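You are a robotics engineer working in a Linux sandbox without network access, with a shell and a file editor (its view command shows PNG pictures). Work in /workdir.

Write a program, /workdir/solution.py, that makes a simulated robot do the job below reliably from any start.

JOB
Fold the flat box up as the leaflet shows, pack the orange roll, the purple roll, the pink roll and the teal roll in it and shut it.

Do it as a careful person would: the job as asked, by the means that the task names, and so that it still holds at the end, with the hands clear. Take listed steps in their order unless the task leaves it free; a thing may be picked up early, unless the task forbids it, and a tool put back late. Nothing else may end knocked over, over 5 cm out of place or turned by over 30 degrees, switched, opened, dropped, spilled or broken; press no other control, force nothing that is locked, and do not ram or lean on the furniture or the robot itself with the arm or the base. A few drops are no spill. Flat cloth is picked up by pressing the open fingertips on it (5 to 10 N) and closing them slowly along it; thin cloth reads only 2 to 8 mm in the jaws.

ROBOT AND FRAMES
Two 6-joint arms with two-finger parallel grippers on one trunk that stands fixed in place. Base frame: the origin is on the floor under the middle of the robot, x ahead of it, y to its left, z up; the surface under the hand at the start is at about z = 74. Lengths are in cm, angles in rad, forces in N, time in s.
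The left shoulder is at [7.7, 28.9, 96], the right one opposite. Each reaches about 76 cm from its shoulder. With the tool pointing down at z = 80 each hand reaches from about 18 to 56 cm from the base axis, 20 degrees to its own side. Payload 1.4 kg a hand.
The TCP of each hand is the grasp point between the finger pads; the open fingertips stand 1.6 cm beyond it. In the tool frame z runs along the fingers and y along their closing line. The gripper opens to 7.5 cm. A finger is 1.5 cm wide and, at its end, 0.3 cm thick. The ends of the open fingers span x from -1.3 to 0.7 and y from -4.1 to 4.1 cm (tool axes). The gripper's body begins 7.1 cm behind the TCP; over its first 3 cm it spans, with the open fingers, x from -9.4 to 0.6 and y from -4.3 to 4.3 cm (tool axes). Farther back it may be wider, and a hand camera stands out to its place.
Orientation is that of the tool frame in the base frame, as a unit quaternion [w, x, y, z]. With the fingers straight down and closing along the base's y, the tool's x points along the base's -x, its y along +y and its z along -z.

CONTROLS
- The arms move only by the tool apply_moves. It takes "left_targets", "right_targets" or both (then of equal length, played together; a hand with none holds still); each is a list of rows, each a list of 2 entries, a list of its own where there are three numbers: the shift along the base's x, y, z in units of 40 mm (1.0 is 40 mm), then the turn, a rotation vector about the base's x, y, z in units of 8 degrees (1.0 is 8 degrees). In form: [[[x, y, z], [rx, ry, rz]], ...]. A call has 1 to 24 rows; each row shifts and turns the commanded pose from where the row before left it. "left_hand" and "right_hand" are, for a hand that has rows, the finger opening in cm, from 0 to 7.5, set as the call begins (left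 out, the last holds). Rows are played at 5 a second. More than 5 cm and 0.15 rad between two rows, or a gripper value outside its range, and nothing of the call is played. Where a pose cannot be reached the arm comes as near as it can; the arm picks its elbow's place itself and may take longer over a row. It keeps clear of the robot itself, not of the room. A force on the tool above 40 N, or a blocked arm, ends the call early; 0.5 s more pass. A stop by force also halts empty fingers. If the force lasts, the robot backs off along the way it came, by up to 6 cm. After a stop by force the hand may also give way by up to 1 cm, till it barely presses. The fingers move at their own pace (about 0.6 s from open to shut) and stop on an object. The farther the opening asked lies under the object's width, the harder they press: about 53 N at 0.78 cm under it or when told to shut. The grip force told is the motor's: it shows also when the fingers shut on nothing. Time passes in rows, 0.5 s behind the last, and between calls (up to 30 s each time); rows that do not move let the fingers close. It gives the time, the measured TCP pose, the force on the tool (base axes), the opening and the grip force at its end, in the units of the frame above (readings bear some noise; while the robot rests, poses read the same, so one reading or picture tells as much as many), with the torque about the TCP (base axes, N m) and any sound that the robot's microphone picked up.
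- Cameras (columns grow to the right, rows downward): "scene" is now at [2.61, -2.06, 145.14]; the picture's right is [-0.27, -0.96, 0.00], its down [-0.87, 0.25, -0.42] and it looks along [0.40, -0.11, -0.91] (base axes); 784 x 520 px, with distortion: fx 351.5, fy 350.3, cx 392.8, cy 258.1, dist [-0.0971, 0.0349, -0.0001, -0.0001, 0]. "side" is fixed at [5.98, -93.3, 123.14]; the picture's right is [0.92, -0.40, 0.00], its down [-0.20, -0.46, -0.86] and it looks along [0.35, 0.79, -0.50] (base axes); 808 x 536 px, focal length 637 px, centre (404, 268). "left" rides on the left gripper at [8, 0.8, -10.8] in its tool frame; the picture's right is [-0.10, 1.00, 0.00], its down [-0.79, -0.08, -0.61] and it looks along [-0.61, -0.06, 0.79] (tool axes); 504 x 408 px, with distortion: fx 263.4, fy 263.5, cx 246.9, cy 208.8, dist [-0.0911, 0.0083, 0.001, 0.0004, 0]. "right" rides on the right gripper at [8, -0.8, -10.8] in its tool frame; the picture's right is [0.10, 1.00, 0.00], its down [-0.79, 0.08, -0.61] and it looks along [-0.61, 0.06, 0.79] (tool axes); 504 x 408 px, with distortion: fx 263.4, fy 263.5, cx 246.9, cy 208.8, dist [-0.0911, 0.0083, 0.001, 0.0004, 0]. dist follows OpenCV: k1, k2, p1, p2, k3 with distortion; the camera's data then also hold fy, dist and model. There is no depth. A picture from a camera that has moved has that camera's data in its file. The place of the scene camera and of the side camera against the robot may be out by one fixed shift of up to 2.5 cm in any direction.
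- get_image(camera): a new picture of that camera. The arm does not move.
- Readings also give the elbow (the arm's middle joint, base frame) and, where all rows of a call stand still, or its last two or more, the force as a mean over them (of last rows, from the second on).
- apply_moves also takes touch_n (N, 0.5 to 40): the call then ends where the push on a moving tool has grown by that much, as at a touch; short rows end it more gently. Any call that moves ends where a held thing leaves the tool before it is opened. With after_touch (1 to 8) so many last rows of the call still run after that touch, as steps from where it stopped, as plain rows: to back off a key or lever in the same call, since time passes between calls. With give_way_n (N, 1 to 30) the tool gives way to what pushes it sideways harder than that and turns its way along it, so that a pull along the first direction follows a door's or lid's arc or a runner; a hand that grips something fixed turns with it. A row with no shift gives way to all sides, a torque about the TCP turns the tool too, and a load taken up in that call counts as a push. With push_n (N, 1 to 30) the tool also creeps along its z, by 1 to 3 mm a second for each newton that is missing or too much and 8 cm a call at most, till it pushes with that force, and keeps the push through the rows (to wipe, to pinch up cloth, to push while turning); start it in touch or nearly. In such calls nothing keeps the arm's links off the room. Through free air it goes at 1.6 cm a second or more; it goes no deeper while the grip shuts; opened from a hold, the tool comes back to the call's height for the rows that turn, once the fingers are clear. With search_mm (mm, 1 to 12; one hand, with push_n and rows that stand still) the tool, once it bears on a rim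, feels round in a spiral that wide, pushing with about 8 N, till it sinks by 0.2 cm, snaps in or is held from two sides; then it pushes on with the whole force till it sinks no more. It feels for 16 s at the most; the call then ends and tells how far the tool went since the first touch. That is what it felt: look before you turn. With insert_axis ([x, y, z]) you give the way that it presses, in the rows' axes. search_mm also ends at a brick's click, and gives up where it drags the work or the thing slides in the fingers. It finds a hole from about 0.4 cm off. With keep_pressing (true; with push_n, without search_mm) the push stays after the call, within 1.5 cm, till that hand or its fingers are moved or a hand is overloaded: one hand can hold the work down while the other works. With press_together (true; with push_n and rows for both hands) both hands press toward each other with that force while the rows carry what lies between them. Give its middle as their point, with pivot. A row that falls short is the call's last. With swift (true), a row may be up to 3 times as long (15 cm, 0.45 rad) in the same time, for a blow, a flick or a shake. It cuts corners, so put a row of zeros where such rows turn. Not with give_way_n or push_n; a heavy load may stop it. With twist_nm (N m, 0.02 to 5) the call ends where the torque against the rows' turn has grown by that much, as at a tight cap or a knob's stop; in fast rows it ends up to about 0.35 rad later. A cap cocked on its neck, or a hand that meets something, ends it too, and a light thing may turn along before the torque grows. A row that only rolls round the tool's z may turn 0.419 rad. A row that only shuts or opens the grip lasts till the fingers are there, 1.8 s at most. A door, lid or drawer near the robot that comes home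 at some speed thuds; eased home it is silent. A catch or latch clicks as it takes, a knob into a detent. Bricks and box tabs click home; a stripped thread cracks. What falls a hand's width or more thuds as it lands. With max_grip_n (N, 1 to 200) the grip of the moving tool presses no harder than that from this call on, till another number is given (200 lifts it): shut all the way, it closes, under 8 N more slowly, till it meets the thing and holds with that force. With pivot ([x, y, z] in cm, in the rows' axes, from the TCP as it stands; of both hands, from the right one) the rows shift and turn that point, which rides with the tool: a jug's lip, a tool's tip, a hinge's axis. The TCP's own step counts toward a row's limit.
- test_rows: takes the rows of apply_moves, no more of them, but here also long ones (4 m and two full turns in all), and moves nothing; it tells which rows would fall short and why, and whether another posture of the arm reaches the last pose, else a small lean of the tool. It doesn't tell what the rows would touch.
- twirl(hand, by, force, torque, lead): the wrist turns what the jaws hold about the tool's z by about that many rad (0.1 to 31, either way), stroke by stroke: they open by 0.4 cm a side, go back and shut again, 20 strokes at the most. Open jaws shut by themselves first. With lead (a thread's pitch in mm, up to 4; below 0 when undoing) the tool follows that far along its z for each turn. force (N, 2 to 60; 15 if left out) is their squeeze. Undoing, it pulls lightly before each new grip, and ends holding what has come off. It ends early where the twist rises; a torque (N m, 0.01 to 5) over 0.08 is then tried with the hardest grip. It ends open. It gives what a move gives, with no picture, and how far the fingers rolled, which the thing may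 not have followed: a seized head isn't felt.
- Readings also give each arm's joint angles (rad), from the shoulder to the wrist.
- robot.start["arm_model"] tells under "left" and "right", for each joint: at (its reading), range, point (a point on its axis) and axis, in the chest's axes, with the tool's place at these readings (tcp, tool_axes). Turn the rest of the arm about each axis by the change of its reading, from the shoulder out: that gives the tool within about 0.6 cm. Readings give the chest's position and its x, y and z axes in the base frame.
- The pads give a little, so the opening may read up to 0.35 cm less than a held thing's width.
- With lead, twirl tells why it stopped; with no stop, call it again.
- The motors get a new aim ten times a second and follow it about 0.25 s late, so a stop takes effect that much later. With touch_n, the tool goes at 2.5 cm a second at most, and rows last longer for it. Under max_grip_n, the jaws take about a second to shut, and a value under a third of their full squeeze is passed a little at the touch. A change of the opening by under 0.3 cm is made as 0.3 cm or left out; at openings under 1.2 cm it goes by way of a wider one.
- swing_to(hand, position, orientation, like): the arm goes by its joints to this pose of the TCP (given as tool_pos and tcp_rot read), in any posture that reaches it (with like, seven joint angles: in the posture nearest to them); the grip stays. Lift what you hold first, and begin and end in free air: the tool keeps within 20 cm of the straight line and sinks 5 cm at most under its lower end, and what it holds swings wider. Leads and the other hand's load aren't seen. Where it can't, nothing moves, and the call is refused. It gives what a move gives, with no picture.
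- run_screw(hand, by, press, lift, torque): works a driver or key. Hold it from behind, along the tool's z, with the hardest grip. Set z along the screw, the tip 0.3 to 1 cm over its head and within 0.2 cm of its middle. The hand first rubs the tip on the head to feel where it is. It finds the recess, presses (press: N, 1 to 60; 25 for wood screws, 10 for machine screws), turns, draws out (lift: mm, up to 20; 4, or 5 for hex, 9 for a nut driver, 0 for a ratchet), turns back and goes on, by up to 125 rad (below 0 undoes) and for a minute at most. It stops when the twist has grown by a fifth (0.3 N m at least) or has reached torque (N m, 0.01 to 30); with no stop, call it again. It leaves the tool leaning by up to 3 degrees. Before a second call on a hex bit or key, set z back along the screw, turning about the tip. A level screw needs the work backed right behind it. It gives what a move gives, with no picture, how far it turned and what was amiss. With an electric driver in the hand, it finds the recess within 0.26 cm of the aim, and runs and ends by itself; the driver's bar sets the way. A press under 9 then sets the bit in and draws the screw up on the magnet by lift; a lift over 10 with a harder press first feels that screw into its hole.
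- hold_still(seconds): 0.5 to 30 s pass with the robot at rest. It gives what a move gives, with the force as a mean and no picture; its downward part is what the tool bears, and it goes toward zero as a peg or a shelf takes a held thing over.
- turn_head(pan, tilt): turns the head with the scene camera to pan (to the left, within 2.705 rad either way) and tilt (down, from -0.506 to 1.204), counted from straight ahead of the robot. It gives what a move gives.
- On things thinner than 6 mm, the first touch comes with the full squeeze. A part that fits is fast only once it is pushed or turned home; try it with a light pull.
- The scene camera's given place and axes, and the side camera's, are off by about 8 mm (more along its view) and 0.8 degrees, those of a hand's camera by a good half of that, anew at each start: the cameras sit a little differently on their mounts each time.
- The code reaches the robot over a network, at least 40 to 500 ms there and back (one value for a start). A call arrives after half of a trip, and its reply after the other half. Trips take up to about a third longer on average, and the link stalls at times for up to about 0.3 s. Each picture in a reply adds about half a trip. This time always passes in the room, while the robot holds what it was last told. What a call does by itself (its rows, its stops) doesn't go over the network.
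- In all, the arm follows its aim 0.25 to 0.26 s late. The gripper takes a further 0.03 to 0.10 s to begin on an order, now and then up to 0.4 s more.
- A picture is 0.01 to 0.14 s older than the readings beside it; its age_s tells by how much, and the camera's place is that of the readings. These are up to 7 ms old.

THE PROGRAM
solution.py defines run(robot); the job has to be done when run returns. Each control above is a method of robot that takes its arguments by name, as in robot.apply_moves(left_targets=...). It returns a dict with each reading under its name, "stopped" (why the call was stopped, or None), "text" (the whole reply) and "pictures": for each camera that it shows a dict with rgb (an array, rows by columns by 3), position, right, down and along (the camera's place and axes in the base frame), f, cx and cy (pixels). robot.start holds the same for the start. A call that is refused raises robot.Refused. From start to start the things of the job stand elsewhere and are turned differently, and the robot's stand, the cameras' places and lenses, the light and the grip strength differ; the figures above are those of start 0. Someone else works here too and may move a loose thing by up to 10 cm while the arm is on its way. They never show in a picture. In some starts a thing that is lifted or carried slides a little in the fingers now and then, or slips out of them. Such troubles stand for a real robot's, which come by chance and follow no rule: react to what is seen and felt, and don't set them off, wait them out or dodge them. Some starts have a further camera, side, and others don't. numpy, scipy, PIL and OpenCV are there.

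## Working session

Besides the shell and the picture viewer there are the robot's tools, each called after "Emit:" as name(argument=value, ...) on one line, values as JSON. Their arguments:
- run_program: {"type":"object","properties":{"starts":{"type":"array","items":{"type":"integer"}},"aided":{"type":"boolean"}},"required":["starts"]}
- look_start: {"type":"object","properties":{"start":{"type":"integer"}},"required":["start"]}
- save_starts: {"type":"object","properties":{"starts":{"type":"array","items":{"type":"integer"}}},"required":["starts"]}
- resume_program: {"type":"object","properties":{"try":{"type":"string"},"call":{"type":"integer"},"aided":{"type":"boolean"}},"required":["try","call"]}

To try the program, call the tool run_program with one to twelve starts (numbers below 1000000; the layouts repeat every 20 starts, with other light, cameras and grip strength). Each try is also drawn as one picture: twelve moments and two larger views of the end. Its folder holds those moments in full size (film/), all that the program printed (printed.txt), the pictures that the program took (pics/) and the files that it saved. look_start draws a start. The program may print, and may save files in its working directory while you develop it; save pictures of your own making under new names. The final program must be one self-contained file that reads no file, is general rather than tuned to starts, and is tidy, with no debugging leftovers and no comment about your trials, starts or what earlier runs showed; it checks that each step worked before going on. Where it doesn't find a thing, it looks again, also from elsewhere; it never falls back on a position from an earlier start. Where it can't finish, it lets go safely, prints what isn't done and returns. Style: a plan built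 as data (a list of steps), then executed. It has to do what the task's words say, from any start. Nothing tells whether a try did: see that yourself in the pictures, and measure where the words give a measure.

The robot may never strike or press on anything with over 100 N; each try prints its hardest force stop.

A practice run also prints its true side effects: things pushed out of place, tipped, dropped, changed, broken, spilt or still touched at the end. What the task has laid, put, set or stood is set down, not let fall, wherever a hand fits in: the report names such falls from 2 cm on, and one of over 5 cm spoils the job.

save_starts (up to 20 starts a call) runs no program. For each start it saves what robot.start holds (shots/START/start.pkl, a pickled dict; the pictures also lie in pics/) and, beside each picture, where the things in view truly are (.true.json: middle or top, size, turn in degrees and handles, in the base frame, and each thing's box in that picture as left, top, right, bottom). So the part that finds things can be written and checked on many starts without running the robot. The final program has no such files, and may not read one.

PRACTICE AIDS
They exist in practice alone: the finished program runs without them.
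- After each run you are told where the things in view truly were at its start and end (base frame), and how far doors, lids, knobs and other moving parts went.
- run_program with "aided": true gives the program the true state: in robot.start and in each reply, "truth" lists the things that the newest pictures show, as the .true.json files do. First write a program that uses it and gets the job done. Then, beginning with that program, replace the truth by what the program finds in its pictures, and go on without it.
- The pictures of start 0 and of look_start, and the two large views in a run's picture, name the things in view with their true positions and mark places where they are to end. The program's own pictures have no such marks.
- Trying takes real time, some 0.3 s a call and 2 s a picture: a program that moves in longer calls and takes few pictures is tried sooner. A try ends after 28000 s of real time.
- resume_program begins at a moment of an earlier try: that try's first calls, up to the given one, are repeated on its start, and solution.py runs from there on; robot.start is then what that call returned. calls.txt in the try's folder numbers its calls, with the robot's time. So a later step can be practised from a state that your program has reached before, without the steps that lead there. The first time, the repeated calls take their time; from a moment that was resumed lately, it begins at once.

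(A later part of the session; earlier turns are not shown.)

Emit:
run_program(starts=[101,102,103,105,106,108,110,112,115,116,117,118])

```text
start 101: the program ran to its end; ended at 2698 s after 1360 calls; force stops 1, the hardest at 40 N; side effects: none; picture: runs/121_start101/film.png
truly, at the start (base frame, cm): flat box middle [42.7, -26.0, 74.1], turned 174.0 degrees; orange roll middle [40.7, 11.8, 75.5], turned -140.0 degrees; flat box inside top [42.6, -26.1, 74.3], turned 174.0 degrees; purple roll middle [40.7, 3.2, 75.5], turned -105.0 degrees; pink roll middle [49.3, 11.8, 75.5], turned -70.0 degrees; teal roll middle [49.3, 3.2, 75.5], turned -35.0 degrees; label roll tray middle [45.0, 7.5, 74.6], turned -90.0 degrees; flat box right front ear middle [33.8, -14.2, 74.1], turned to 0.0 degrees (shut 90.0, open 0.0); flat box right side middle [32.6, -24.9, 74.1], turned to 0.0 degrees (shut 90.0, open 0.0); flat box inner wall middle [44.3, -10.9, 74.1], turned to 0.0 degrees (shut 90.0, open 0.0); flat box front wall middle [43.8, -15.4, 74.1], turned to -0.0 degrees (shut 90.0, open 0.0); flat box wall top middle [44.1, -13.1, 74.1], turned to 0.0 degrees (shut 90.0, open 0.0); flat box right back ear middle [31.5, -35.3, 74.1], turned to 0.0 degrees (shut 90.0, open 0.0); flat box back wall middle [41.5, -36.5, 74.1], turned to -0.0 degrees (shut 90.0, open 0.0); flat box left front ear middle [53.9, -16.4, 74.1], turned to 0.0 degrees (shut 90.0, open 0.0); flat box left side middle [52.7, -27.1, 74.1], turned to 0.0 degrees (shut 90.0, open 0.0)
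truly, at the end (base frame, cm): flat box middle [38.7, -10.2, 74.1], turned -179.0 degrees; orange roll middle [36.0, -13.6, 75.4], turned -67.0 degrees; flat box inside top [38.7, -10.4, 74.3], turned -179.0 degrees; purple roll middle [41.9, -13.7, 75.4], turned -48.0 degrees; pink roll middle [35.4, -7.1, 75.4], turned -86.0 degrees; teal roll middle [41.6, -7.2, 75.4], turned 9.0 degrees; door lever middle [13.9, 57.2, 102.1], turned to -0.0 degrees (shut 0.0, open 40.0); label roll tray middle [45.0, 7.7, 74.6], turned -90.0 degrees; flat box right back ear middle [32.8, -18.6, 76.1], turned to 89.2 degrees (shut 90.0, open 0.0)
truly, parts that move: flat box right front ear turns from 90 (shut) to 0 (open) degrees: 0 at the start, -23.3 to 162.5 on the way, 89.5 at the end; flat box right side turns from 90 (shut) to 0 (open) degrees: 0 at the start, 0 to 146.8 on the way, 89.5 at the end; flat box inner wall turns from 90 (shut) to 0 (open) degrees: 0 at the start, -0.8 to 111.3 on the way, 88.9 at the end; flat box front wall turns from 90 (shut) to 0 (open) degrees: -0 at the start, -2.2 to 91 on the way, 89.2 at the end; flat box wall top turns from 90 (shut) to 0 (open) degrees: 0 at the start, -0.1 to 98.6 on the way, 90.2 at the end; flat box right back ear turns from 90 (shut) to 0 (open) degrees: 0 at the start, -23.6 to 163.3 on the way, 89.2 at the end; flat box back wall turns from 90 (shut) to 0 (open) degrees: -0 at the start, -1.6 to 90.7 on the way, 86.9 at the end; flat box left front ear turns from 90 (shut) to 0 (open) degrees: 0 at the start, -24.8 to 142.9 on the way, 89.5 at the end
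Trying to fold the far side up: the fingers missed the far side
Trying to fold the front wall up: left hand out of reach, approached as far as the arm can: row 1 (row 1: the arm can't take that pose from this posture; short by 0.0 cm and 0.052 rad)
Trying to shut the lid: the lid springs open

start 102: the program ran to its end; ended at 2452 s after 1318 calls; force stops 0; side effects: none; picture: runs/121_start102/film.png
truly, at the start (base frame, cm): flat box middle [27.7, -13.9, 74.1], turned -166.0 degrees; orange roll middle [31.6, 19.7, 75.5], turned -144.0 degrees; flat box inside top [27.8, -14.1, 74.3], turned -166.0 degrees; purple roll middle [30.9, 11.2, 75.5], turned -109.0 degrees; pink roll middle [40.1, 19.1, 75.5], turned -74.0 degrees; teal roll middle [39.5, 10.5, 75.5], turned -39.0 degrees; label roll tray middle [35.5, 15.1, 74.6], turned -94.0 degrees; flat box front wall middle [25.1, -3.6, 74.1], turned to -0.0 degrees (shut 90.0, open 0.0); flat box wall top middle [24.6, -1.4, 74.1], turned to 0.0 degrees (shut 90.0, open 0.0); flat box inner wall middle [24.0, 0.8, 74.1], turned to 0.0 degrees (shut 90.0, open 0.0); flat box left front ear middle [34.9, -1.0, 74.1], turned to 0.0 degrees (shut 90.0, open 0.0); flat box left side middle [37.5, -11.5, 74.1], turned to 0.0 degrees (shut 90.0, open 0.0); flat box right front ear middle [15.3, -6.0, 74.1], turned to 0.0 degrees (shut 90.0, open 0.0); flat box right side middle [17.9, -16.4, 74.1], turned to 0.0 degrees (shut 90.0, open 0.0); flat box back wall middle [30.3, -24.2, 74.1], turned to -0.0 degrees (shut 90.0, open 0.0); flat box left back ear middle [40.1, -21.7, 74.1], turned to 0.0 degrees (shut 90.0, open 0.0)
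truly, at the end (base frame, cm): flat box middle [40.8, -11.2, 74.1], turned 178.0 degrees; orange roll middle [37.2, -14.2, 75.4], turned -88.0 degrees; flat box inside top [40.8, -11.3, 74.3], turned 178.0 degrees; purple roll middle [43.5, -14.5, 75.4], turned 173.0 degrees; pink roll middle [37.2, -7.5, 75.4], turned -88.0 degrees; teal roll middle [43.6, -8.5, 75.4], turned 17.0 degrees; label roll tray middle [35.5, 14.9, 74.6], turned -94.0 degrees; door lever middle [3.9, 62.2, 102.1], turned to -0.0 degrees (shut 0.0, open 40.0)
truly, parts that move: flat box front wall turns from 90 (shut) to 0 (open) degrees: -0 at the start, -2.1 to 92.1 on the way, 89.2 at the end; flat box wall top turns from 90 (shut) to 0 (open) degrees: 0 at the start, -0.1 to 100.1 on the way, 87.4 at the end; flat box inner wall turns from 90 (shut) to 0 (open) degrees: 0 at the start, -2.2 to 110.4 on the way, 91.8 at the end; flat box left front ear turns from 90 (shut) to 0 (open) degrees: 0 at the start, -22.8 to 150.8 on the way, 89.5 at the end; flat box left side turns from 90 (shut) to 0 (open) degrees: 0 at the start, 0 to 146.4 on the way, 88.7 at the end; flat box right front ear turns from 90 (shut) to 0 (open) degrees: 0 at the start, -22.6 to 164.2 on the way, 89.5 at the end; flat box right side turns from 90 (shut) to 0 (open) degrees: 0 at the start, 0 to 146.7 on the way, 89.5 at the end; flat box back wall turns from 90 (shut) to 0 (open) degrees: -0 at the start, -6 to 90.7 on the way, 87 at the end

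start 103: the program ran to its end; ended at 2750 s after 1472 calls; force stops 0; side effects: none; picture: runs/121_start103/film.png
truly, at the start (base frame, cm): flat box middle [50.1, -17.1, 74.1], turned 174.0 degrees; orange roll middle [40.7, 26.8, 75.5], turned -140.0 degrees; flat box inside top [50.1, -17.3, 74.3], turned 174.0 degrees; purple roll middle [40.7, 18.2, 75.5], turned -105.0 degrees; pink roll middle [49.3, 26.8, 75.5], turned -70.0 degrees; teal roll middle [49.3, 18.2, 75.5], turned -35.0 degrees; flat box right front ear middle [41.2, -5.4, 74.1], turned to 0.0 degrees (shut 90.0, open 0.0); flat box right side middle [40.1, -16.1, 74.1], turned to 0.0 degrees (shut 90.0, open 0.0); label roll tray middle [45.0, 22.5, 74.6], turned -90.0 degrees; flat box right back ear middle [39.0, -26.6, 74.1], turned to 0.0 degrees (shut 90.0, open 0.0); flat box front wall middle [51.2, -6.6, 74.1], turned to -0.0 degrees (shut 90.0, open 0.0); flat box wall top middle [51.5, -4.3, 74.1], turned to 0.0 degrees (shut 90.0, open 0.0); flat box inner wall middle [51.7, -2.1, 74.1], turned to 0.0 degrees (shut 90.0, open 0.0); flat box back wall middle [49.0, -27.7, 74.1], turned to -0.0 degrees (shut 90.0, open 0.0); flat box right lid wing middle [38.8, -37.1, 74.1], turned to 0.0 degrees (shut 90.0, open 0.0); flat box left front ear middle [61.3, -7.5, 74.1], turned to 0.0 degrees (shut 90.0, open 0.0)
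truly, at the end (base frame, cm): flat box middle [41.6, -11.0, 74.1], turned 176.0 degrees; orange roll middle [38.5, -14.3, 75.4], turned -88.0 degrees; flat box inside top [41.6, -11.2, 74.3], turned 176.0 degrees; purple roll middle [45.3, -15.0, 75.4], turned -32.0 degrees; pink roll middle [38.5, -7.8, 75.4], turned -89.0 degrees; teal roll middle [45.5, -7.9, 75.4], turned 67.0 degrees; label roll tray middle [45.0, 22.5, 74.6], turned -90.0 degrees; door lever middle [13.9, 72.2, 102.1], turned to -0.0 degrees (shut 0.0, open 40.0)
truly, parts that move: flat box right front ear turns from 90 (shut) to 0 (open) degrees: 0 at the start, -25.5 to 161.5 on the way, 89.5 at the end; flat box right side turns from 90 (shut) to 0 (open) degrees: 0 at the start, 0 to 147.6 on the way, 89.5 at the end; flat box right back ear turns from 90 (shut) to 0 (open) degrees: 0 at the start, -25.8 to 164.3 on the way, 89.2 at the end; flat box front wall turns from 90 (shut) to 0 (open) degrees: -0 at the start, -1.8 to 90.7 on the way, 89.2 at the end; flat box wall top turns from 90 (shut) to 0 (open) degrees: 0 at the start, -0.1 to 106.7 on the way, 90.1 at the end; flat box inner wall turns from 90 (shut) to 0 (open) degrees: 0 at the start, -1.1 to 111.4 on the way, 89 at the end; flat box back wall turns from 90 (shut) to 0 (open) degrees: -0 at the start, -1.4 to 90.7 on the way, 86.9 at the end; flat box right lid wing turns from 90 (shut) to 0 (open) degrees: 0 at the start, -0.1 to 164.7 on the way, 88.6 at the end
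Trying to fold the near side up: the fingers missed the near side

start 105: the program ran to its end; ended at 2449 s after 1179 calls; force stops 0; side effects: none; picture: runs/121_start105/film.png
truly, at the start (base frame, cm): flat box middle [32.9, -13.7, 74.1], turned 164.0 degrees; orange roll middle [29.9, 21.4, 75.5], turned -136.0 degrees; flat box inside top [32.9, -13.9, 74.3], turned 164.0 degrees; purple roll middle [30.5, 12.8, 75.5], turned -101.0 degrees; pink roll middle [38.5, 22.0, 75.5], turned -66.0 degrees; teal roll middle [39.1, 13.4, 75.5], turned -31.0 degrees; flat box right side middle [23.2, -10.8, 74.1], turned to 0.0 degrees (shut 90.0, open 0.0); flat box front wall middle [35.9, -3.5, 74.1], turned to -0.0 degrees (shut 90.0, open 0.0); flat box wall top middle [36.6, -1.3, 74.1], turned to 0.0 degrees (shut 90.0, open 0.0); flat box right front ear middle [26.3, -0.5, 74.1], turned to 0.0 degrees (shut 90.0, open 0.0); flat box left side middle [42.6, -16.6, 74.1], turned to 0.0 degrees (shut 90.0, open 0.0); flat box back wall middle [29.9, -23.9, 74.1], turned to -0.0 degrees (shut 90.0, open 0.0); flat box inner wall middle [37.2, 0.8, 74.1], turned to 0.0 degrees (shut 90.0, open 0.0); flat box right back ear middle [20.3, -21.0, 74.1], turned to 0.0 degrees (shut 90.0, open 0.0); flat box left front ear middle [45.7, -6.3, 74.1], turned to 0.0 degrees (shut 90.0, open 0.0); label roll tray middle [34.5, 17.4, 74.6], turned -86.0 degrees
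truly, at the end (base frame, cm): flat box middle [36.5, -11.9, 74.1], turned 170.0 degrees; orange roll middle [32.7, -14.8, 75.4], turned -176.0 degrees; flat box inside top [36.4, -12.1, 74.3], turned 170.0 degrees; purple roll middle [38.9, -16.0, 75.4], turned -53.0 degrees; pink roll middle [33.1, -8.7, 75.4], turned -90.0 degrees; teal roll middle [39.8, -9.4, 75.4], turned -25.0 degrees; label roll tray middle [34.8, 17.1, 74.6], turned -86.0 degrees; flat box right back ear middle [29.2, -19.1, 76.1], turned to 89.5 degrees (shut 90.0, open 0.0)
truly, parts that move: flat box right side turns from 90 (shut) to 0 (open) degrees: 0 at the start, 0 to 147.9 on the way, 89.4 at the end; flat box front wall turns from 90 (shut) to 0 (open) degrees: -0 at the start, -4.1 to 90.8 on the way, 89.2 at the end; flat box wall top turns from 90 (shut) to 0 (open) degrees: 0 at the start, -0.1 to 98.4 on the way, 90.4 at the end; flat box right front ear turns from 90 (shut) to 0 (open) degrees: 0 at the start, -26.1 to 161.9 on the way, 89.5 at the end; flat box left side turns from 90 (shut) to 0 (open) degrees: 0 at the start, 0 to 148.8 on the way, 89.4 at the end; flat box back wall turns from 90 (shut) to 0 (open) degrees: -0 at the start, -0.6 to 90.7 on the way, 86.9 at the end; flat box inner wall turns from 90 (shut) to 0 (open) degrees: 0 at the start, -0.2 to 110.2 on the way, 88.5 at the end; flat box right back ear turns from 90 (shut) to 0 (open) degrees: 0 at the start, -26.4 to 164 on the way, 89.5 at the end
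Trying to fold the far wing in: the fingers missed the far wing

start 106: the program ran to its end; ended at 2468 s after 1228 calls; force stops 1, the hardest at 40 N; side effects: none; picture: runs/121_start106/film.png
truly, at the start (base frame, cm): flat box middle [32.9, -22.8, 74.1], turned -164.0 degrees; orange roll middle [31.2, 13.1, 75.5], turned -143.0 degrees; flat box inside top [33.0, -23.0, 74.3], turned -164.0 degrees; purple roll middle [30.8, 4.5, 75.5], turned -108.0 degrees; pink roll middle [39.8, 12.7, 75.5], turned -73.0 degrees; teal roll middle [39.4, 4.1, 75.5], turned -38.0 degrees; flat box front wall middle [29.9, -12.6, 74.1], turned to -0.0 degrees (shut 90.0, open 0.0); flat box wall top middle [29.3, -10.4, 74.1], turned to 0.0 degrees (shut 90.0, open 0.0); flat box inner wall middle [28.7, -8.3, 74.1], turned to 0.0 degrees (shut 90.0, open 0.0); flat box right front ear middle [20.2, -15.4, 74.1], turned to 0.0 degrees (shut 90.0, open 0.0); flat box right side middle [23.2, -25.7, 74.1], turned to 0.0 degrees (shut 90.0, open 0.0); flat box left front ear middle [39.6, -9.7, 74.1], turned to 0.0 degrees (shut 90.0, open 0.0); flat box left side middle [42.6, -20.0, 74.1], turned to 0.0 degrees (shut 90.0, open 0.0); door lever middle [3.9, 57.2, 102.1], turned to -0.0 degrees (shut 0.0, open 40.0); flat box back wall middle [35.9, -33.0, 74.1], turned to -0.0 degrees (shut 90.0, open 0.0); flat box right back ear middle [26.2, -35.8, 74.1], turned to 0.0 degrees (shut 90.0, open 0.0)
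truly, at the end (base frame, cm): flat box middle [41.0, -10.0, 74.1], turned 179.0 degrees; orange roll middle [37.6, -13.3, 75.4], turned 6.0 degrees; flat box inside top [41.0, -10.2, 74.3], turned 179.0 degrees; purple roll middle [43.9, -13.3, 75.4], turned -94.0 degrees; pink roll middle [37.8, -6.5, 75.4], turned -88.0 degrees; teal roll middle [43.7, -7.5, 75.4], turned 52.0 degrees; door lever middle [3.9, 57.2, 102.1], turned to -0.0 degrees (shut 0.0, open 40.0); label roll tray middle [35.0, 8.4, 74.6], turned -93.0 degrees
truly, parts that move: flat box front wall turns from 90 (shut) to 0 (open) degrees: -0 at the start, -1.2 to 91.1 on the way, 89.2 at the end; flat box wall top turns from 90 (shut) to 0 (open) degrees: 0 at the start, -0.1 to 103.3 on the way, 90.2 at the end; flat box inner wall turns from 90 (shut) to 0 (open) degrees: 0 at the start, -1.4 to 110 on the way, 88.8 at the end; flat box right front ear turns from 90 (shut) to 0 (open) degrees: 0 at the start, -25.2 to 157.7 on the way, 89.5 at the end; flat box right side turns from 90 (shut) to 0 (open) degrees: 0 at the start, 0 to 147.4 on the way, 89.5 at the end; flat box left front ear turns from 90 (shut) to 0 (open) degrees: 0 at the start, -16.7 to 152 on the way, 89.5 at the end; flat box left side turns from 90 (shut) to 0 (open) degrees: 0 at the start, 0 to 144.1 on the way, 88.9 at the end; door lever turns from 0 (shut) to 40 (open) degrees: -0 at the start, -0 to -0 on the way, -0 at the end

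start 108: the program ran to its end; ended at 4453 s after 2144 calls; force stops 1, the hardest at 40 N; side effects: none; picture: runs/121_start108/film.png
truly, at the start (base frame, cm): flat box middle [42.6, -22.8, 74.1], turned -175.0 degrees; orange roll middle [34.6, 7.6, 75.5], turned -133.0 degrees; flat box inside top [42.7, -22.9, 74.3], turned -175.0 degrees; purple roll middle [35.7, -0.9, 75.5], turned -98.0 degrees; pink roll middle [43.1, 8.7, 75.5], turned -63.0 degrees; teal roll middle [44.2, 0.1, 75.5], turned -28.0 degrees; label roll tray middle [39.4, 3.9, 74.6], turned -83.0 degrees; flat box right side middle [32.6, -23.6, 74.1], turned to 0.0 degrees (shut 90.0, open 0.0); flat box right back ear middle [33.4, -34.1, 74.1], turned to 0.0 degrees (shut 90.0, open 0.0); flat box inner wall middle [41.4, -7.6, 74.1], turned to 0.0 degrees (shut 90.0, open 0.0); flat box right front ear middle [31.7, -12.8, 74.1], turned to 0.0 degrees (shut 90.0, open 0.0); flat box wall top middle [41.6, -9.9, 74.1], turned to 0.0 degrees (shut 90.0, open 0.0); flat box back wall middle [43.5, -33.3, 74.1], turned to -0.0 degrees (shut 90.0, open 0.0); flat box front wall middle [41.8, -12.2, 74.1], turned to -0.0 degrees (shut 90.0, open 0.0); flat box right lid wing middle [35.2, -44.4, 74.1], turned to 0.0 degrees (shut 90.0, open 0.0); flat box left side middle [52.7, -21.9, 74.1], turned to 0.0 degrees (shut 90.0, open 0.0)
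truly, at the end (base frame, cm): flat box middle [34.4, -23.1, 74.1], turned 131.0 degrees; orange roll middle [29.6, -22.6, 75.4], turned -147.0 degrees; flat box inside top [34.2, -23.2, 74.3], turned 131.0 degrees; purple roll middle [33.7, -28.4, 75.4], turned -87.0 degrees; pink roll middle [35.7, -19.7, 75.4], turned 10.0 degrees; teal roll middle [38.6, -26.1, 75.4], turned 53.0 degrees; flat box lid flap middle [29.5, -27.3, 93.9], turned to 45.4 degrees (shut 90.0, open 0.0); flat box left lid wing middle [33.4, -34.2, 85.0], turned to 86.8 degrees (shut 90.0, open 0.0); flat box lid middle [27.2, -29.3, 85.1], turned to 52.6 degrees (shut 90.0, open 0.0); door lever middle [8.9, 52.2, 102.1], turned to -0.0 degrees (shut 0.0, open 40.0); flat box left back ear middle [31.9, -33.1, 76.1], turned to 87.6 degrees (shut 90.0, open 0.0); flat box right lid wing middle [23.3, -22.5, 85.0], turned to 89.2 degrees (shut 90.0, open 0.0); flat box back wall middle [26.8, -29.6, 75.6], turned to 49.6 degrees (shut 90.0, open 0.0); flat box right back ear middle [24.1, -24.1, 76.1], turned to 88.3 degrees (shut 90.0, open 0.0); flat box left side middle [39.7, -29.3, 76.1], turned to 88.8 degrees (shut 90.0, open 0.0); label roll tray middle [39.3, 6.7, 74.6], turned -82.0 degrees
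truly, parts that move: flat box right side turns from 90 (shut) to 0 (open) degrees: 0 at the start, 0 to 145.8 on the way, 88.8 at the end; flat box right back ear turns from 90 (shut) to 0 (open) degrees: 0 at the start, -20.8 to 164.2 on the way, 88.3 at the end; flat box inner wall turns from 90 (shut) to 0 (open) degrees: 0 at the start, -1.1 to 110.2 on the way, 90.3 at the end; flat box right front ear turns from 90 (shut) to 0 (open) degrees: 0 at the start, -20.5 to 162.4 on the way, 89.5 at the end; flat box wall top turns from 90 (shut) to 0 (open) degrees: 0 at the start, -0.1 to 101.1 on the way, 88.7 at the end; flat box back wall turns from 90 (shut) to 0 (open) degrees: -0 at the start, -1 to 90.7 on the way, 49.6 at the end; flat box front wall turns from 90 (shut) to 0 (open) degrees: -0 at the start, -1.7 to 91 on the way, 89.2 at the end; flat box right lid wing turns from 90 (shut) to 0 (open) degrees: 0 at the start, 0 to 165.3 on the way, 89.2 at the end
Trying to shut the lid: the box is not seen where it should be
Trying to shut the lid: the flap does not go in
Trying to shut the lid: the flap does not go in
Trying to shut the lid: the flap does not go in
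Trying to shut the lid: the arms cannot reach the box as they need to
Trying to shut the lid: the arms cannot reach the box as they need to
Trying to shut the lid: the box is not seen where it should be
Not done: shut the lid

start 110: the program ran to its end; ended at 2745 s after 1152 calls; force stops 0; side effects: none; picture: runs/121_start110/film.png
truly, at the start (base frame, cm): flat box middle [32.1, -17.0, 74.1], turned -167.0 degrees; orange roll middle [30.7, 16.8, 75.5], turned -140.0 degrees; flat box inside top [32.1, -17.2, 74.3], turned -167.0 degrees; purple roll middle [30.7, 8.2, 75.5], turned -105.0 degrees; pink roll middle [39.3, 16.8, 75.5], turned -70.0 degrees; teal roll middle [39.3, 8.2, 75.5], turned -35.0 degrees; label roll tray middle [35.0, 12.5, 74.6], turned -90.0 degrees; flat box inner wall middle [28.7, -2.3, 74.1], turned to 0.0 degrees (shut 90.0, open 0.0); flat box right front ear middle [19.9, -8.8, 74.1], turned to 0.0 degrees (shut 90.0, open 0.0); flat box wall top middle [29.2, -4.5, 74.1], turned to 0.0 degrees (shut 90.0, open 0.0); flat box front wall middle [29.7, -6.7, 74.1], turned to -0.0 degrees (shut 90.0, open 0.0); flat box right side middle [22.2, -19.3, 74.1], turned to 0.0 degrees (shut 90.0, open 0.0); flat box left front ear middle [39.5, -4.3, 74.1], turned to 0.0 degrees (shut 90.0, open 0.0); flat box left side middle [42.0, -14.8, 74.1], turned to 0.0 degrees (shut 90.0, open 0.0); flat box right back ear middle [24.6, -29.6, 74.1], turned to 0.0 degrees (shut 90.0, open 0.0); flat box back wall middle [34.5, -27.4, 74.1], turned to -0.0 degrees (shut 90.0, open 0.0)
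truly, at the end (base frame, cm): flat box middle [38.2, -12.3, 74.1], turned 173.0 degrees; flat box inside top [38.2, -12.5, 74.3], turned 173.0 degrees; purple roll middle [40.7, -15.4, 75.4], turned -93.0 degrees; pink roll middle [35.0, -9.0, 75.4], turned -89.0 degrees; teal roll middle [41.3, -9.4, 75.4], turned 34.0 degrees; label roll tray middle [34.9, 12.2, 74.6], turned -91.0 degrees; door lever middle [3.9, 62.2, 102.1], turned to -0.0 degrees (shut 0.0, open 40.0)
truly, parts that move: flat box inner wall turns from 90 (shut) to 0 (open) degrees: 0 at the start, -0.9 to 110.1 on the way, 88.2 at the end; flat box right front ear turns from 90 (shut) to 0 (open) degrees: 0 at the start, -29.9 to 163.4 on the way, 89.5 at the end; flat box wall top turns from 90 (shut) to 0 (open) degrees: 0 at the start, -0.1 to 105.7 on the way, 90.8 at the end; flat box front wall turns from 90 (shut) to 0 (open) degrees: -0 at the start, -2 to 90.7 on the way, 89.2 at the end; flat box right side turns from 90 (shut) to 0 (open) degrees: 0 at the start, 0 to 149.2 on the way, 89.5 at the end; flat box left front ear turns from 90 (shut) to 0 (open) degrees: 0 at the start, -32.4 to 148.5 on the way, 89.5 at the end; flat box left side turns from 90 (shut) to 0 (open) degrees: 0 at the start, 0 to 149.6 on the way, 89.5 at the end; flat box right back ear turns from 90 (shut) to 0 (open) degrees: 0 at the start, -30.3 to 164 on the way, 89.7 at the end

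start 112: the program ran to its end; ended at 2595 s after 1197 calls; force stops 0; side effects: none; picture: runs/121_start112/film.png
truly, at the start (base frame, cm): flat box middle [36.2, -30.8, 74.1], turned -175.0 degrees; orange roll middle [36.2, 13.1, 75.5], turned -144.0 degrees; flat box inside top [36.2, -30.9, 74.3], turned -175.0 degrees; purple roll middle [35.6, 4.5, 75.5], turned -109.0 degrees; pink roll middle [44.8, 12.5, 75.5], turned -74.0 degrees; teal roll middle [44.1, 3.9, 75.5], turned -39.0 degrees; flat box front wall middle [35.4, -20.2, 74.1], turned to -0.0 degrees (shut 90.0, open 0.0); flat box wall top middle [35.2, -17.9, 74.1], turned to 0.0 degrees (shut 90.0, open 0.0); flat box inner wall middle [35.0, -15.7, 74.1], turned to 0.0 degrees (shut 90.0, open 0.0); label roll tray middle [40.2, 8.5, 74.6], turned -94.0 degrees; flat box right front ear middle [25.3, -20.9, 74.1], turned to 0.0 degrees (shut 90.0, open 0.0); flat box left front ear middle [45.4, -19.2, 74.1], turned to 0.0 degrees (shut 90.0, open 0.0); flat box right side middle [26.1, -31.6, 74.1], turned to 0.0 degrees (shut 90.0, open 0.0); flat box left side middle [46.3, -30.0, 74.1], turned to 0.0 degrees (shut 90.0, open 0.0); flat box back wall middle [37.1, -41.4, 74.1], turned to -0.0 degrees (shut 90.0, open 0.0); flat box right back ear middle [27.0, -42.1, 74.1], turned to 0.0 degrees (shut 90.0, open 0.0)
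truly, at the end (base frame, cm): flat box middle [39.9, -11.8, 74.1], turned 178.0 degrees; orange roll middle [36.2, -15.2, 75.4], turned 54.0 degrees; flat box inside top [39.9, -11.9, 74.3], turned 178.0 degrees; purple roll middle [42.8, -15.2, 75.4], turned -63.0 degrees; pink roll middle [37.1, -8.6, 75.4], turned -88.0 degrees; teal roll middle [43.2, -8.8, 75.4], turned 7.0 degrees; door lever middle [8.9, 57.2, 102.1], turned to -0.0 degrees (shut 0.0, open 40.0); label roll tray middle [40.2, 8.4, 74.6], turned -94.0 degrees; flat box right back ear middle [33.6, -19.9, 76.1], turned to 89.2 degrees (shut 90.0, open 0.0)
truly, parts that move: flat box front wall turns from 90 (shut) to 0 (open) degrees: -0 at the start, -1.2 to 90.8 on the way, 89.2 at the end; flat box wall top turns from 90 (shut) to 0 (open) degrees: 0 at the start, -0.1 to 104.8 on the way, 90.3 at the end; flat box inner wall turns from 90 (shut) to 0 (open) degrees: 0 at the start, -0.9 to 110.3 on the way, 88.7 at the end; flat box right front ear turns from 90 (shut) to 0 (open) degrees: 0 at the start, -26.6 to 162 on the way, 89.5 at the end; flat box left front ear turns from 90 (shut) to 0 (open) degrees: 0 at the start, -21.9 to 140.7 on the way, 89.5 at the end; flat box right side turns from 90 (shut) to 0 (open) degrees: 0 at the start, 0 to 147.8 on the way, 89.5 at the end; flat box left side turns from 90 (shut) to 0 (open) degrees: 0 at the start, 0 to 146 on the way, 89.5 at the end; flat box back wall turns from 90 (shut) to 0 (open) degrees: -0 at the start, -8.2 to 90.7 on the way, 86.9 at the end

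start 115: the program ran to its end; ended at 2719 s after 1259 calls; force stops 0; side effects: none; picture: runs/121_start115/film.png
truly, at the start (base frame, cm): flat box middle [34.8, -27.0, 74.1], turned 144.0 degrees; orange roll middle [31.0, 12.5, 75.5], turned -141.0 degrees; flat box inside top [34.6, -27.2, 74.3], turned 144.0 degrees; purple roll middle [30.9, 3.9, 75.5], turned -106.0 degrees; pink roll middle [39.6, 12.4, 75.5], turned -71.0 degrees; teal roll middle [39.5, 3.8, 75.5], turned -36.0 degrees; label roll tray middle [35.3, 8.2, 74.6], turned -91.0 degrees; flat box front wall middle [41.0, -18.4, 74.1], turned to -0.0 degrees (shut 90.0, open 0.0); flat box right side middle [26.6, -21.0, 74.1], turned to 0.0 degrees (shut 90.0, open 0.0); flat box right front ear middle [33.0, -12.4, 74.1], turned to 0.0 degrees (shut 90.0, open 0.0); flat box wall top middle [42.4, -16.6, 74.1], turned to 0.0 degrees (shut 90.0, open 0.0); flat box inner wall middle [43.7, -14.8, 74.1], turned to 0.0 degrees (shut 90.0, open 0.0); flat box left side middle [42.9, -33.0, 74.1], turned to 0.0 degrees (shut 90.0, open 0.0); flat box left front ear middle [49.2, -24.3, 74.1], turned to 0.0 degrees (shut 90.0, open 0.0); flat box back wall middle [28.5, -35.6, 74.1], turned to -0.0 degrees (shut 90.0, open 0.0); flat box right back ear middle [20.4, -29.6, 74.1], turned to 0.0 degrees (shut 90.0, open 0.0)
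truly, at the end (base frame, cm): flat box middle [39.6, -9.0, 74.1], turned -180.0 degrees; orange roll middle [36.5, -12.6, 75.4], turned -98.0 degrees; flat box inside top [39.6, -9.1, 74.3], turned -180.0 degrees; purple roll middle [43.0, -12.4, 75.4], turned -89.0 degrees; pink roll middle [36.4, -5.8, 75.4], turned -86.0 degrees; teal roll middle [43.0, -5.6, 75.4], turned 54.0 degrees; door lever middle [3.9, 57.2, 102.1], turned to -0.0 degrees (shut 0.0, open 40.0); label roll tray middle [35.2, 8.8, 74.6], turned -90.0 degrees; flat box right back ear middle [33.8, -17.3, 76.1], turned to 89.2 degrees (shut 90.0, open 0.0)
truly, parts that move: flat box front wall turns from 90 (shut) to 0 (open) degrees: -0 at the start, -3.6 to 91 on the way, 89.2 at the end; flat box right side turns from 90 (shut) to 0 (open) degrees: 0 at the start, 0 to 147.3 on the way, 89.5 at the end; flat box right front ear turns from 90 (shut) to 0 (open) degrees: 0 at the start, -24.4 to 162.8 on the way, 89.5 at the end; flat box wall top turns from 90 (shut) to 0 (open) degrees: 0 at the start, -0.2 to 98.5 on the way, 90.7 at the end; flat box inner wall turns from 90 (shut) to 0 (open) degrees: 0 at the start, -0.8 to 110.8 on the way, 88.3 at the end; flat box left side turns from 90 (shut) to 0 (open) degrees: 0 at the start, 0 to 147.7 on the way, 89.5 at the end; flat box left front ear turns from 90 (shut) to 0 (open) degrees: 0 at the start, -26.1 to 150.2 on the way, 89.5 at the end; flat box back wall turns from 90 (shut) to 0 (open) degrees: -0 at the start, -6.2 to 90.7 on the way, 86.9 at the end
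Trying to roll the inner wall in and lock its tabs: the tabs do not go into their slots
Trying to shut the lid: the lid springs open

start 116: the program ran to its end; ended at 3193 s after 1341 calls; force stops 1, the hardest at 40 N; side effects: none; picture: runs/121_start116/film.png
truly, at the start (base frame, cm): flat box middle [33.8, -32.7, 74.1], turned -175.0 degrees; orange roll middle [35.7, 11.8, 75.5], turned -140.0 degrees; flat box inside top [33.9, -32.8, 74.3], turned -175.0 degrees; purple roll middle [35.7, 3.2, 75.5], turned -105.0 degrees; pink roll middle [44.3, 11.8, 75.5], turned -70.0 degrees; teal roll middle [44.3, 3.2, 75.5], turned -35.0 degrees; door lever middle [8.9, 57.2, 102.1], turned to -0.0 degrees (shut 0.0, open 40.0); flat box inner wall middle [32.4, -17.6, 74.1], turned to 0.0 degrees (shut 90.0, open 0.0); flat box wall top middle [32.6, -19.8, 74.1], turned to 0.0 degrees (shut 90.0, open 0.0); flat box front wall middle [32.8, -22.1, 74.1], turned to -0.0 degrees (shut 90.0, open 0.0); flat box right front ear middle [22.8, -22.9, 74.1], turned to 0.0 degrees (shut 90.0, open 0.0); flat box left front ear middle [42.9, -21.0, 74.1], turned to 0.0 degrees (shut 90.0, open 0.0); flat box right side middle [23.8, -33.6, 74.1], turned to 0.0 degrees (shut 90.0, open 0.0); flat box left side middle [43.9, -31.7, 74.1], turned to 0.0 degrees (shut 90.0, open 0.0); flat box back wall middle [34.8, -43.3, 74.1], turned to -0.0 degrees (shut 90.0, open 0.0); flat box right back ear middle [24.8, -44.1, 74.1], turned to 0.0 degrees (shut 90.0, open 0.0)
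truly, at the end (base frame, cm): flat box middle [40.9, -11.9, 74.1], turned 179.0 degrees; orange roll middle [37.6, -15.4, 75.4], turned -98.0 degrees; flat box inside top [40.9, -12.1, 74.3], turned 179.0 degrees; purple roll middle [43.9, -15.5, 75.4], turned -91.0 degrees; pink roll middle [37.5, -8.5, 75.4], turned -87.0 degrees; teal roll middle [43.8, -9.1, 75.4], turned 54.0 degrees; door lever middle [8.9, 57.2, 102.1], turned to -0.0 degrees (shut 0.0, open 40.0); label roll tray middle [39.8, 7.2, 74.6], turned -91.0 degrees
truly, parts that move: door lever turns from 0 (shut) to 40 (open) degrees: -0 at the start, -0 to -0 on the way, -0 at the end; flat box inner wall turns from 90 (shut) to 0 (open) degrees: 0 at the start, -0.7 to 110.4 on the way, 88.8 at the end; flat box wall top turns from 90 (shut) to 0 (open) degrees: 0 at the start, -0.1 to 98.5 on the way, 91.8 at the end; flat box front wall turns from 90 (shut) to 0 (open) degrees: -0 at the start, -1.7 to 90.8 on the way, 89.3 at the end; flat box right front ear turns from 90 (shut) to 0 (open) degrees: 0 at the start, -27.3 to 161.1 on the way, 89.5 at the end; flat box left front ear turns from 90 (shut) to 0 (open) degrees: 0 at the start, -29 to 150.7 on the way, 89.5 at the end; flat box right side turns from 90 (shut) to 0 (open) degrees: 0 at the start, 0 to 148.1 on the way, 89.5 at the end; flat box left side turns from 90 (shut) to 0 (open) degrees: 0 at the start, 0 to 148.8 on the way, 88.9 at the end
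Trying to roll the inner wall in and lock its tabs: the front wall does not rise
Trying to roll the inner wall in and lock its tabs: the tabs do not go into their slots

start 117: the program ran to its end; ended at 719 s after 242 calls; force stops 0; side effects: none; picture: runs/121_start117/film.png
truly, at the start (base frame, cm): flat box middle [43.0, -21.0, 74.1], turned -173.0 degrees; orange roll middle [40.7, 11.8, 75.5], turned -140.0 degrees; flat box inside top [43.0, -21.2, 74.3], turned -173.0 degrees; purple roll middle [40.7, 3.2, 75.5], turned -105.0 degrees; pink roll middle [49.3, 11.8, 75.5], turned -70.0 degrees; teal roll middle [49.3, 3.2, 75.5], turned -35.0 degrees; door lever middle [13.9, 57.2, 102.1], turned to -0.0 degrees (shut 0.0, open 40.0); flat box right front ear middle [31.6, -11.6, 74.1], turned to 0.0 degrees (shut 90.0, open 0.0); flat box right side middle [32.9, -22.3, 74.1], turned to 0.0 degrees (shut 90.0, open 0.0); flat box front wall middle [41.7, -10.5, 74.1], turned to -0.0 degrees (shut 90.0, open 0.0); flat box wall top middle [41.4, -8.2, 74.1], turned to 0.0 degrees (shut 90.0, open 0.0); flat box inner wall middle [41.1, -6.0, 74.1], turned to 0.0 degrees (shut 90.0, open 0.0); flat box right back ear middle [34.3, -32.7, 74.1], turned to 0.0 degrees (shut 90.0, open 0.0); flat box back wall middle [44.3, -31.6, 74.1], turned to -0.0 degrees (shut 90.0, open 0.0); flat box left front ear middle [51.7, -9.1, 74.1], turned to 0.0 degrees (shut 90.0, open 0.0); flat box left side middle [53.0, -19.8, 74.1], turned to 0.0 degrees (shut 90.0, open 0.0)
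truly, at the end (base frame, cm): flat box middle [27.2, -19.8, 74.2], turned 179.0 degrees; orange roll middle [40.7, 11.8, 75.5], turned -140.0 degrees; flat box inside top [27.2, -19.9, 74.3], turned 179.0 degrees; purple roll middle [40.7, 3.2, 75.5], turned -105.0 degrees; pink roll middle [49.3, 11.8, 75.5], turned -70.0 degrees; teal roll middle [49.3, 3.2, 75.5], turned -35.0 degrees; door lever middle [13.9, 57.2, 102.1], turned to -0.0 degrees (shut 0.0, open 40.0); flat box lid flap middle [26.7, -50.1, 74.2], turned to 0.0 degrees (shut 90.0, open 0.0); flat box right lid wing middle [17.7, -40.6, 74.2], turned to 0.0 degrees (shut 90.0, open 0.0); flat box lid middle [26.9, -40.5, 74.1], turned to 0.0 degrees (shut 90.0, open 0.0); flat box left lid wing middle [36.0, -40.9, 74.2], turned to 0.4 degrees (shut 90.0, open 0.0); flat box right back ear middle [16.9, -30.2, 74.1], turned to -0.0 degrees (shut 90.0, open 0.0); flat box back wall middle [27.0, -30.4, 74.2], turned to -0.0 degrees (shut 90.0, open 0.0); flat box left back ear middle [37.0, -30.5, 74.8], turned to 0.0 degrees (shut 90.0, open 0.0); label roll tray middle [45.0, 7.5, 74.6], turned -90.0 degrees; flat box right side middle [17.1, -19.6, 74.2], turned to -0.0 degrees (shut 90.0, open 0.0)
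truly, parts that move: door lever turns from 0 (shut) to 40 (open) degrees: -0 at the start, -0 to -0 on the way, -0 at the end; flat box right front ear turns from 90 (shut) to 0 (open) degrees: 0 at the start, 0 to 0.2 on the way, 0.1 at the end; flat box right side turns from 90 (shut) to 0 (open) degrees: 0 at the start, 0 to 0 on the way, -0 at the end; flat box front wall turns from 90 (shut) to 0 (open) degrees: -0 at the start, -0 to 0.2 on the way, 0.2 at the end; flat box wall top turns from 90 (shut) to 0 (open) degrees: 0 at the start, 0 to 0 on the way, -0 at the end; flat box inner wall turns from 90 (shut) to 0 (open) degrees: 0 at the start, 0 to 0 on the way, 0 at the end; flat box right back ear turns from 90 (shut) to 0 (open) degrees: 0 at the start, 0 to 0 on the way, -0 at the end; flat box back wall turns from 90 (shut) to 0 (open) degrees: -0 at the start, -0 to 2.2 on the way, -0 at the end
Trying to fold the far side up: the box is not seen where it should be
Trying to fold the far side up: the box is not seen where it should be
Trying to fold the far side up: the box is not seen where it should be
Trying to fold the far side up: the box is not seen where it should be
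Trying to fold the far side up: the box is not seen where it should be
Trying to fold the far side up: the box is not seen where it should be
Trying to fold the far side up: the box is not seen where it should be
Not done: fold the far side up; fold the near side up; fold the far back ear in; fold the far front ear in; fold the near front ear in; fold the near back ear in; fold the front wall up; roll the inner wall in and lock its tabs; fold the far wing in; fold the near wing in; fold the flap in and the back wall up; pack the orange roll; pack the purple roll; pack the pink roll; pack the teal roll; see that all rolls lie at their places; shut the lid

start 118: the program ran to its end; ended at 3050 s after 1339 calls; force stops 0; side effects: none; picture: runs/121_start118/film.png
truly, at the start (base frame, cm): flat box middle [39.5, -10.4, 74.1], turned 173.0 degrees; orange roll middle [35.6, 22.7, 75.5], turned -141.0 degrees; flat box inside top [39.4, -10.5, 74.3], turned 173.0 degrees; purple roll middle [35.4, 14.1, 75.5], turned -106.0 degrees; pink roll middle [44.2, 22.6, 75.5], turned -71.0 degrees; teal roll middle [44.0, 14.0, 75.5], turned -36.0 degrees; flat box right side middle [29.4, -9.2, 74.1], turned to 0.0 degrees (shut 90.0, open 0.0); flat box right front ear middle [30.7, 1.5, 74.1], turned to 0.0 degrees (shut 90.0, open 0.0); label roll tray middle [39.8, 18.4, 74.6], turned -91.0 degrees; flat box front wall middle [40.7, 0.2, 74.1], turned to -0.0 degrees (shut 90.0, open 0.0); flat box wall top middle [40.9, 2.5, 74.1], turned to 0.0 degrees (shut 90.0, open 0.0); flat box right back ear middle [28.2, -19.7, 74.1], turned to 0.0 degrees (shut 90.0, open 0.0); flat box inner wall middle [41.2, 4.7, 74.1], turned to 0.0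 degrees (shut 90.0, open 0.0); flat box back wall middle [38.2, -20.9, 74.1], turned to -0.0 degrees (shut 90.0, open 0.0); flat box left side middle [49.5, -11.5, 74.1], turned to 0.0 degrees (shut 90.0, open 0.0); flat box left front ear middle [50.7, -0.9, 74.1], turned to 0.0 degrees (shut 90.0, open 0.0)
truly, at the end (base frame, cm): flat box middle [38.2, -13.1, 74.1], turned 178.0 degrees; orange roll middle [34.6, -16.2, 75.4], turned -81.0 degrees; flat box inside top [38.2, -13.3, 74.3], turned 178.0 degrees; purple roll middle [35.6, 14.1, 75.5], turned -103.0 degrees; pink roll middle [44.3, 22.5, 75.5], turned -71.0 degrees; teal roll middle [44.1, 13.9, 75.5], turned -36.0 degrees; flat box lid flap middle [37.4, -41.0, 82.8], turned to 56.2 degrees (shut 90.0, open 0.0); label roll tray middle [39.9, 18.3, 74.6], turned -91.0 degrees; flat box right lid wing middle [29.9, -32.5, 79.9], turned to 88.4 degrees (shut 90.0, open 0.0); flat box lid middle [37.6, -33.0, 78.5], turned to -0.8 degrees (shut 90.0, open 0.0); flat box left lid wing middle [45.3, -33.0, 79.9], turned to 89.5 degrees (shut 90.0, open 0.0); flat box right back ear middle [32.0, -21.3, 76.1], turned to 90.1 degrees (shut 90.0, open 0.0)
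truly, parts that move: flat box right side turns from 90 (shut) to 0 (open) degrees: 0 at the start, 0 to 146.5 on the way, 89 at the end; flat box right front ear turns from 90 (shut) to 0 (open) degrees: 0 at the start, -22.3 to 161.3 on the way, 89.5 at the end; flat box front wall turns from 90 (shut) to 0 (open) degrees: -0 at the start, -1.5 to 90.9 on the way, 89.2 at the end; flat box wall top turns from 90 (shut) to 0 (open) degrees: 0 at the start, -0.1 to 110.6 on the way, 91.2 at the end; flat box right back ear turns from 90 (shut) to 0 (open) degrees: 0 at the start, -22.6 to 165.1 on the way, 90.1 at the end; flat box inner wall turns from 90 (shut) to 0 (open) degrees: 0 at the start, -2 to 110.9 on the way, 87.8 at the end; flat box back wall turns from 90 (shut) to 0 (open) degrees: -0 at the start, -10.5 to 22.2 on the way, 21.4 at the end; flat box left side turns from 90 (shut) to 0 (open) degrees: 0 at the start, 0 to 150.3 on the way, 89 at the end
Trying to fold the near side up: the fingers missed the near side
Trying to roll the inner wall in and lock its tabs: the tabs do not go into their slots
Trying to pack the purple roll: the box is not seen where it should be
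Trying to pack the purple roll: the box is not seen where it should be
Trying to pack the purple roll: the box is not seen where it should be
Trying to pack the purple roll: the box is not seen where it should be
Trying to pack the purple roll: the box is not seen where it should be
Trying to pack the purple roll: the box is not seen where it should be
Trying to pack the purple roll: the box is not seen where it should be
Not done: pack the purple roll; pack the pink roll; pack the teal roll; see that all rolls lie at their places; shut the lid
```

View /workdir/runs/121_start117/film.png

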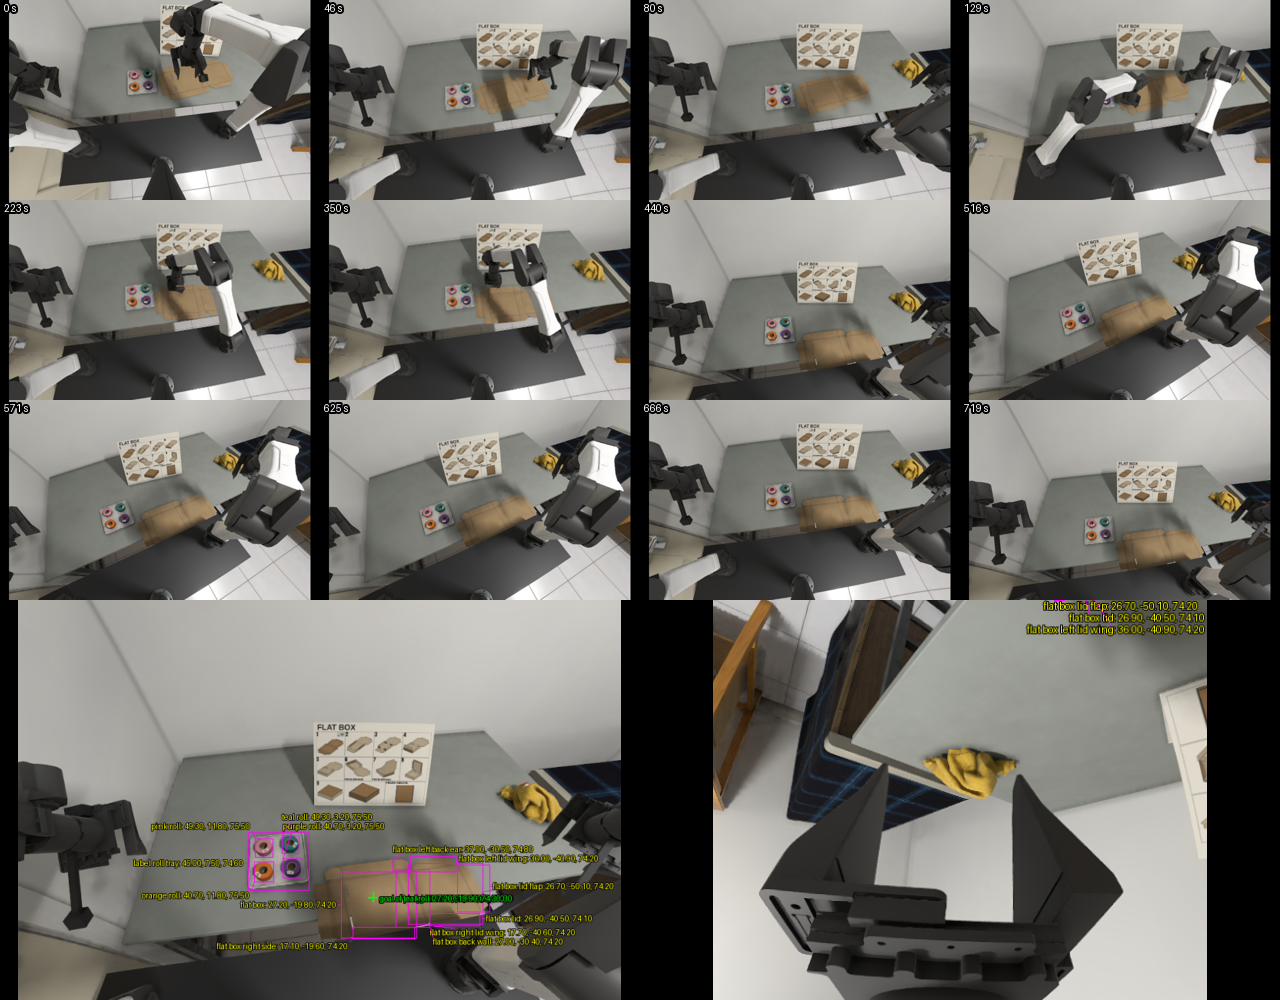

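```bash
cd /workdir; ls runs/121_start117 runs/121_start117/pics | head -60; cat t43.py; sed -n 1,12p runs/121_start117/calls.txt | cut -c1-200
```

```text
runs/121_start117:
calls.txt
film
film.png
pics
printed.txt
solution.py

runs/121_start117/pics:
000_left.json
000_left.png
000_right.json
000_right.png
000_scene.json
000_scene.png
000_side.json
000_side.png
007_scene.json
007_scene.png
013_right.json
013_right.png
016_right.json
016_right.png
020_right.json
020_right.png
023_right.json
023_right.png
026_scene.json
026_scene.png
031_left.json
031_left.png
034_left.json
034_left.png
037_left.json
037_left.png
041_scene.json
041_scene.png
046_scene.json
046_scene.png
053_right.json
053_right.png
077_right.json
077_right.png
084_right.json
084_right.png
109_right.json
109_right.png
135_right.json
135_right.png
159_right.json
159_right.png
184_right.json
184_right.png
214_right.json
214_right.png
220_scene.json
220_scene.png
222_scene.json
222_scene.png
224_scene.json
from t42 import *
def pictures(s):
    fs=sorted(glob.glob(f'runs/{s}/pics/*.png'),key=lambda f:int(re.findall(r'(\d+)_\w+\.png',f)[0]))
    fs=[f for f in fs if not f.split('/')[-1].startswith('000_')]
    calls=[int(l.split()[0]) for l in open(f'runs/{s}/calls.txt') if l.split()[-1]=='get_image']
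    return dict(zip(calls,fs))
def states(s): return [pickle.loads(v) for k,v in sorted(pickle.load(open(f'runs/{s}/state.pkl','rb')).items())]
def handview(f,st):
    h=re.findall(r'_(\w+)\.png',f.split('/')[-1])[0]; arm=Arm.__new__(Arm); arm.__dict__.update(st['arms'][h]); view=View(pic(f))
    place,axes=arm.camera; arm.reading=placed(view.eye,view.R@axes.T,place); arm.felt=np.zeros(6); p,R=arm.now
    view.eye,view.R=p+R@(place+np.median(arm.mounts,0)),R@axes
    return view,arm
if __name__=='__main__':
  for s in sys.argv[1:]:
    P,S=pictures(s),states(s); log=open(f'runs/{s}/log.txt').read().split('\n')
    for i,l in enumerate(log):
        if l.startswith('# pack'):
            colour=l.split()[2]; n=next(int(x.split()[0]) for x in log[i:] if x[0]!='#'); n=min(k for k in P if k>n); st=[x for x in S if x['n']<n][-1]
            view,arm=handview(P[n],st); floors=ROLL_FLOOR+np.arange(-2,2.1,.25); r=[score_at(view,colour,f) for f in floors]; k=int(np.argmax([x[0] for x in r]))
            m0=find_roll(view,colour)
            if m0 is None: print(s,l,'none'); continue
            R=arm.now[1]; d=np.r_[r[k][1]-m0,0]
            print(s[-2:],l[7:],P[n].split('/')[-1],f'floor {floors[k]-ROLL_FLOOR:+.2f} score {r[k][0]:.2f}/{r[8][0]:.2f} shift x {d@unit(R[:,0]*[1,1,0]):.2f} y {d@R[:,1]:.2f} moved',m0-st['rest']['rolls'][colour])
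1 5.8 s apply_moves
2 8.9 s apply_moves
3 12.1 s apply_moves
4 13.5 s turn_head
5 13.8 s get_image
6 19.1 s apply_moves
7 25.1 s apply_moves
8 27.0 s apply_moves
9 27.4 s get_image
10 33.4 s apply_moves
11 33.8 s get_image
12 40.2 s apply_moves
```

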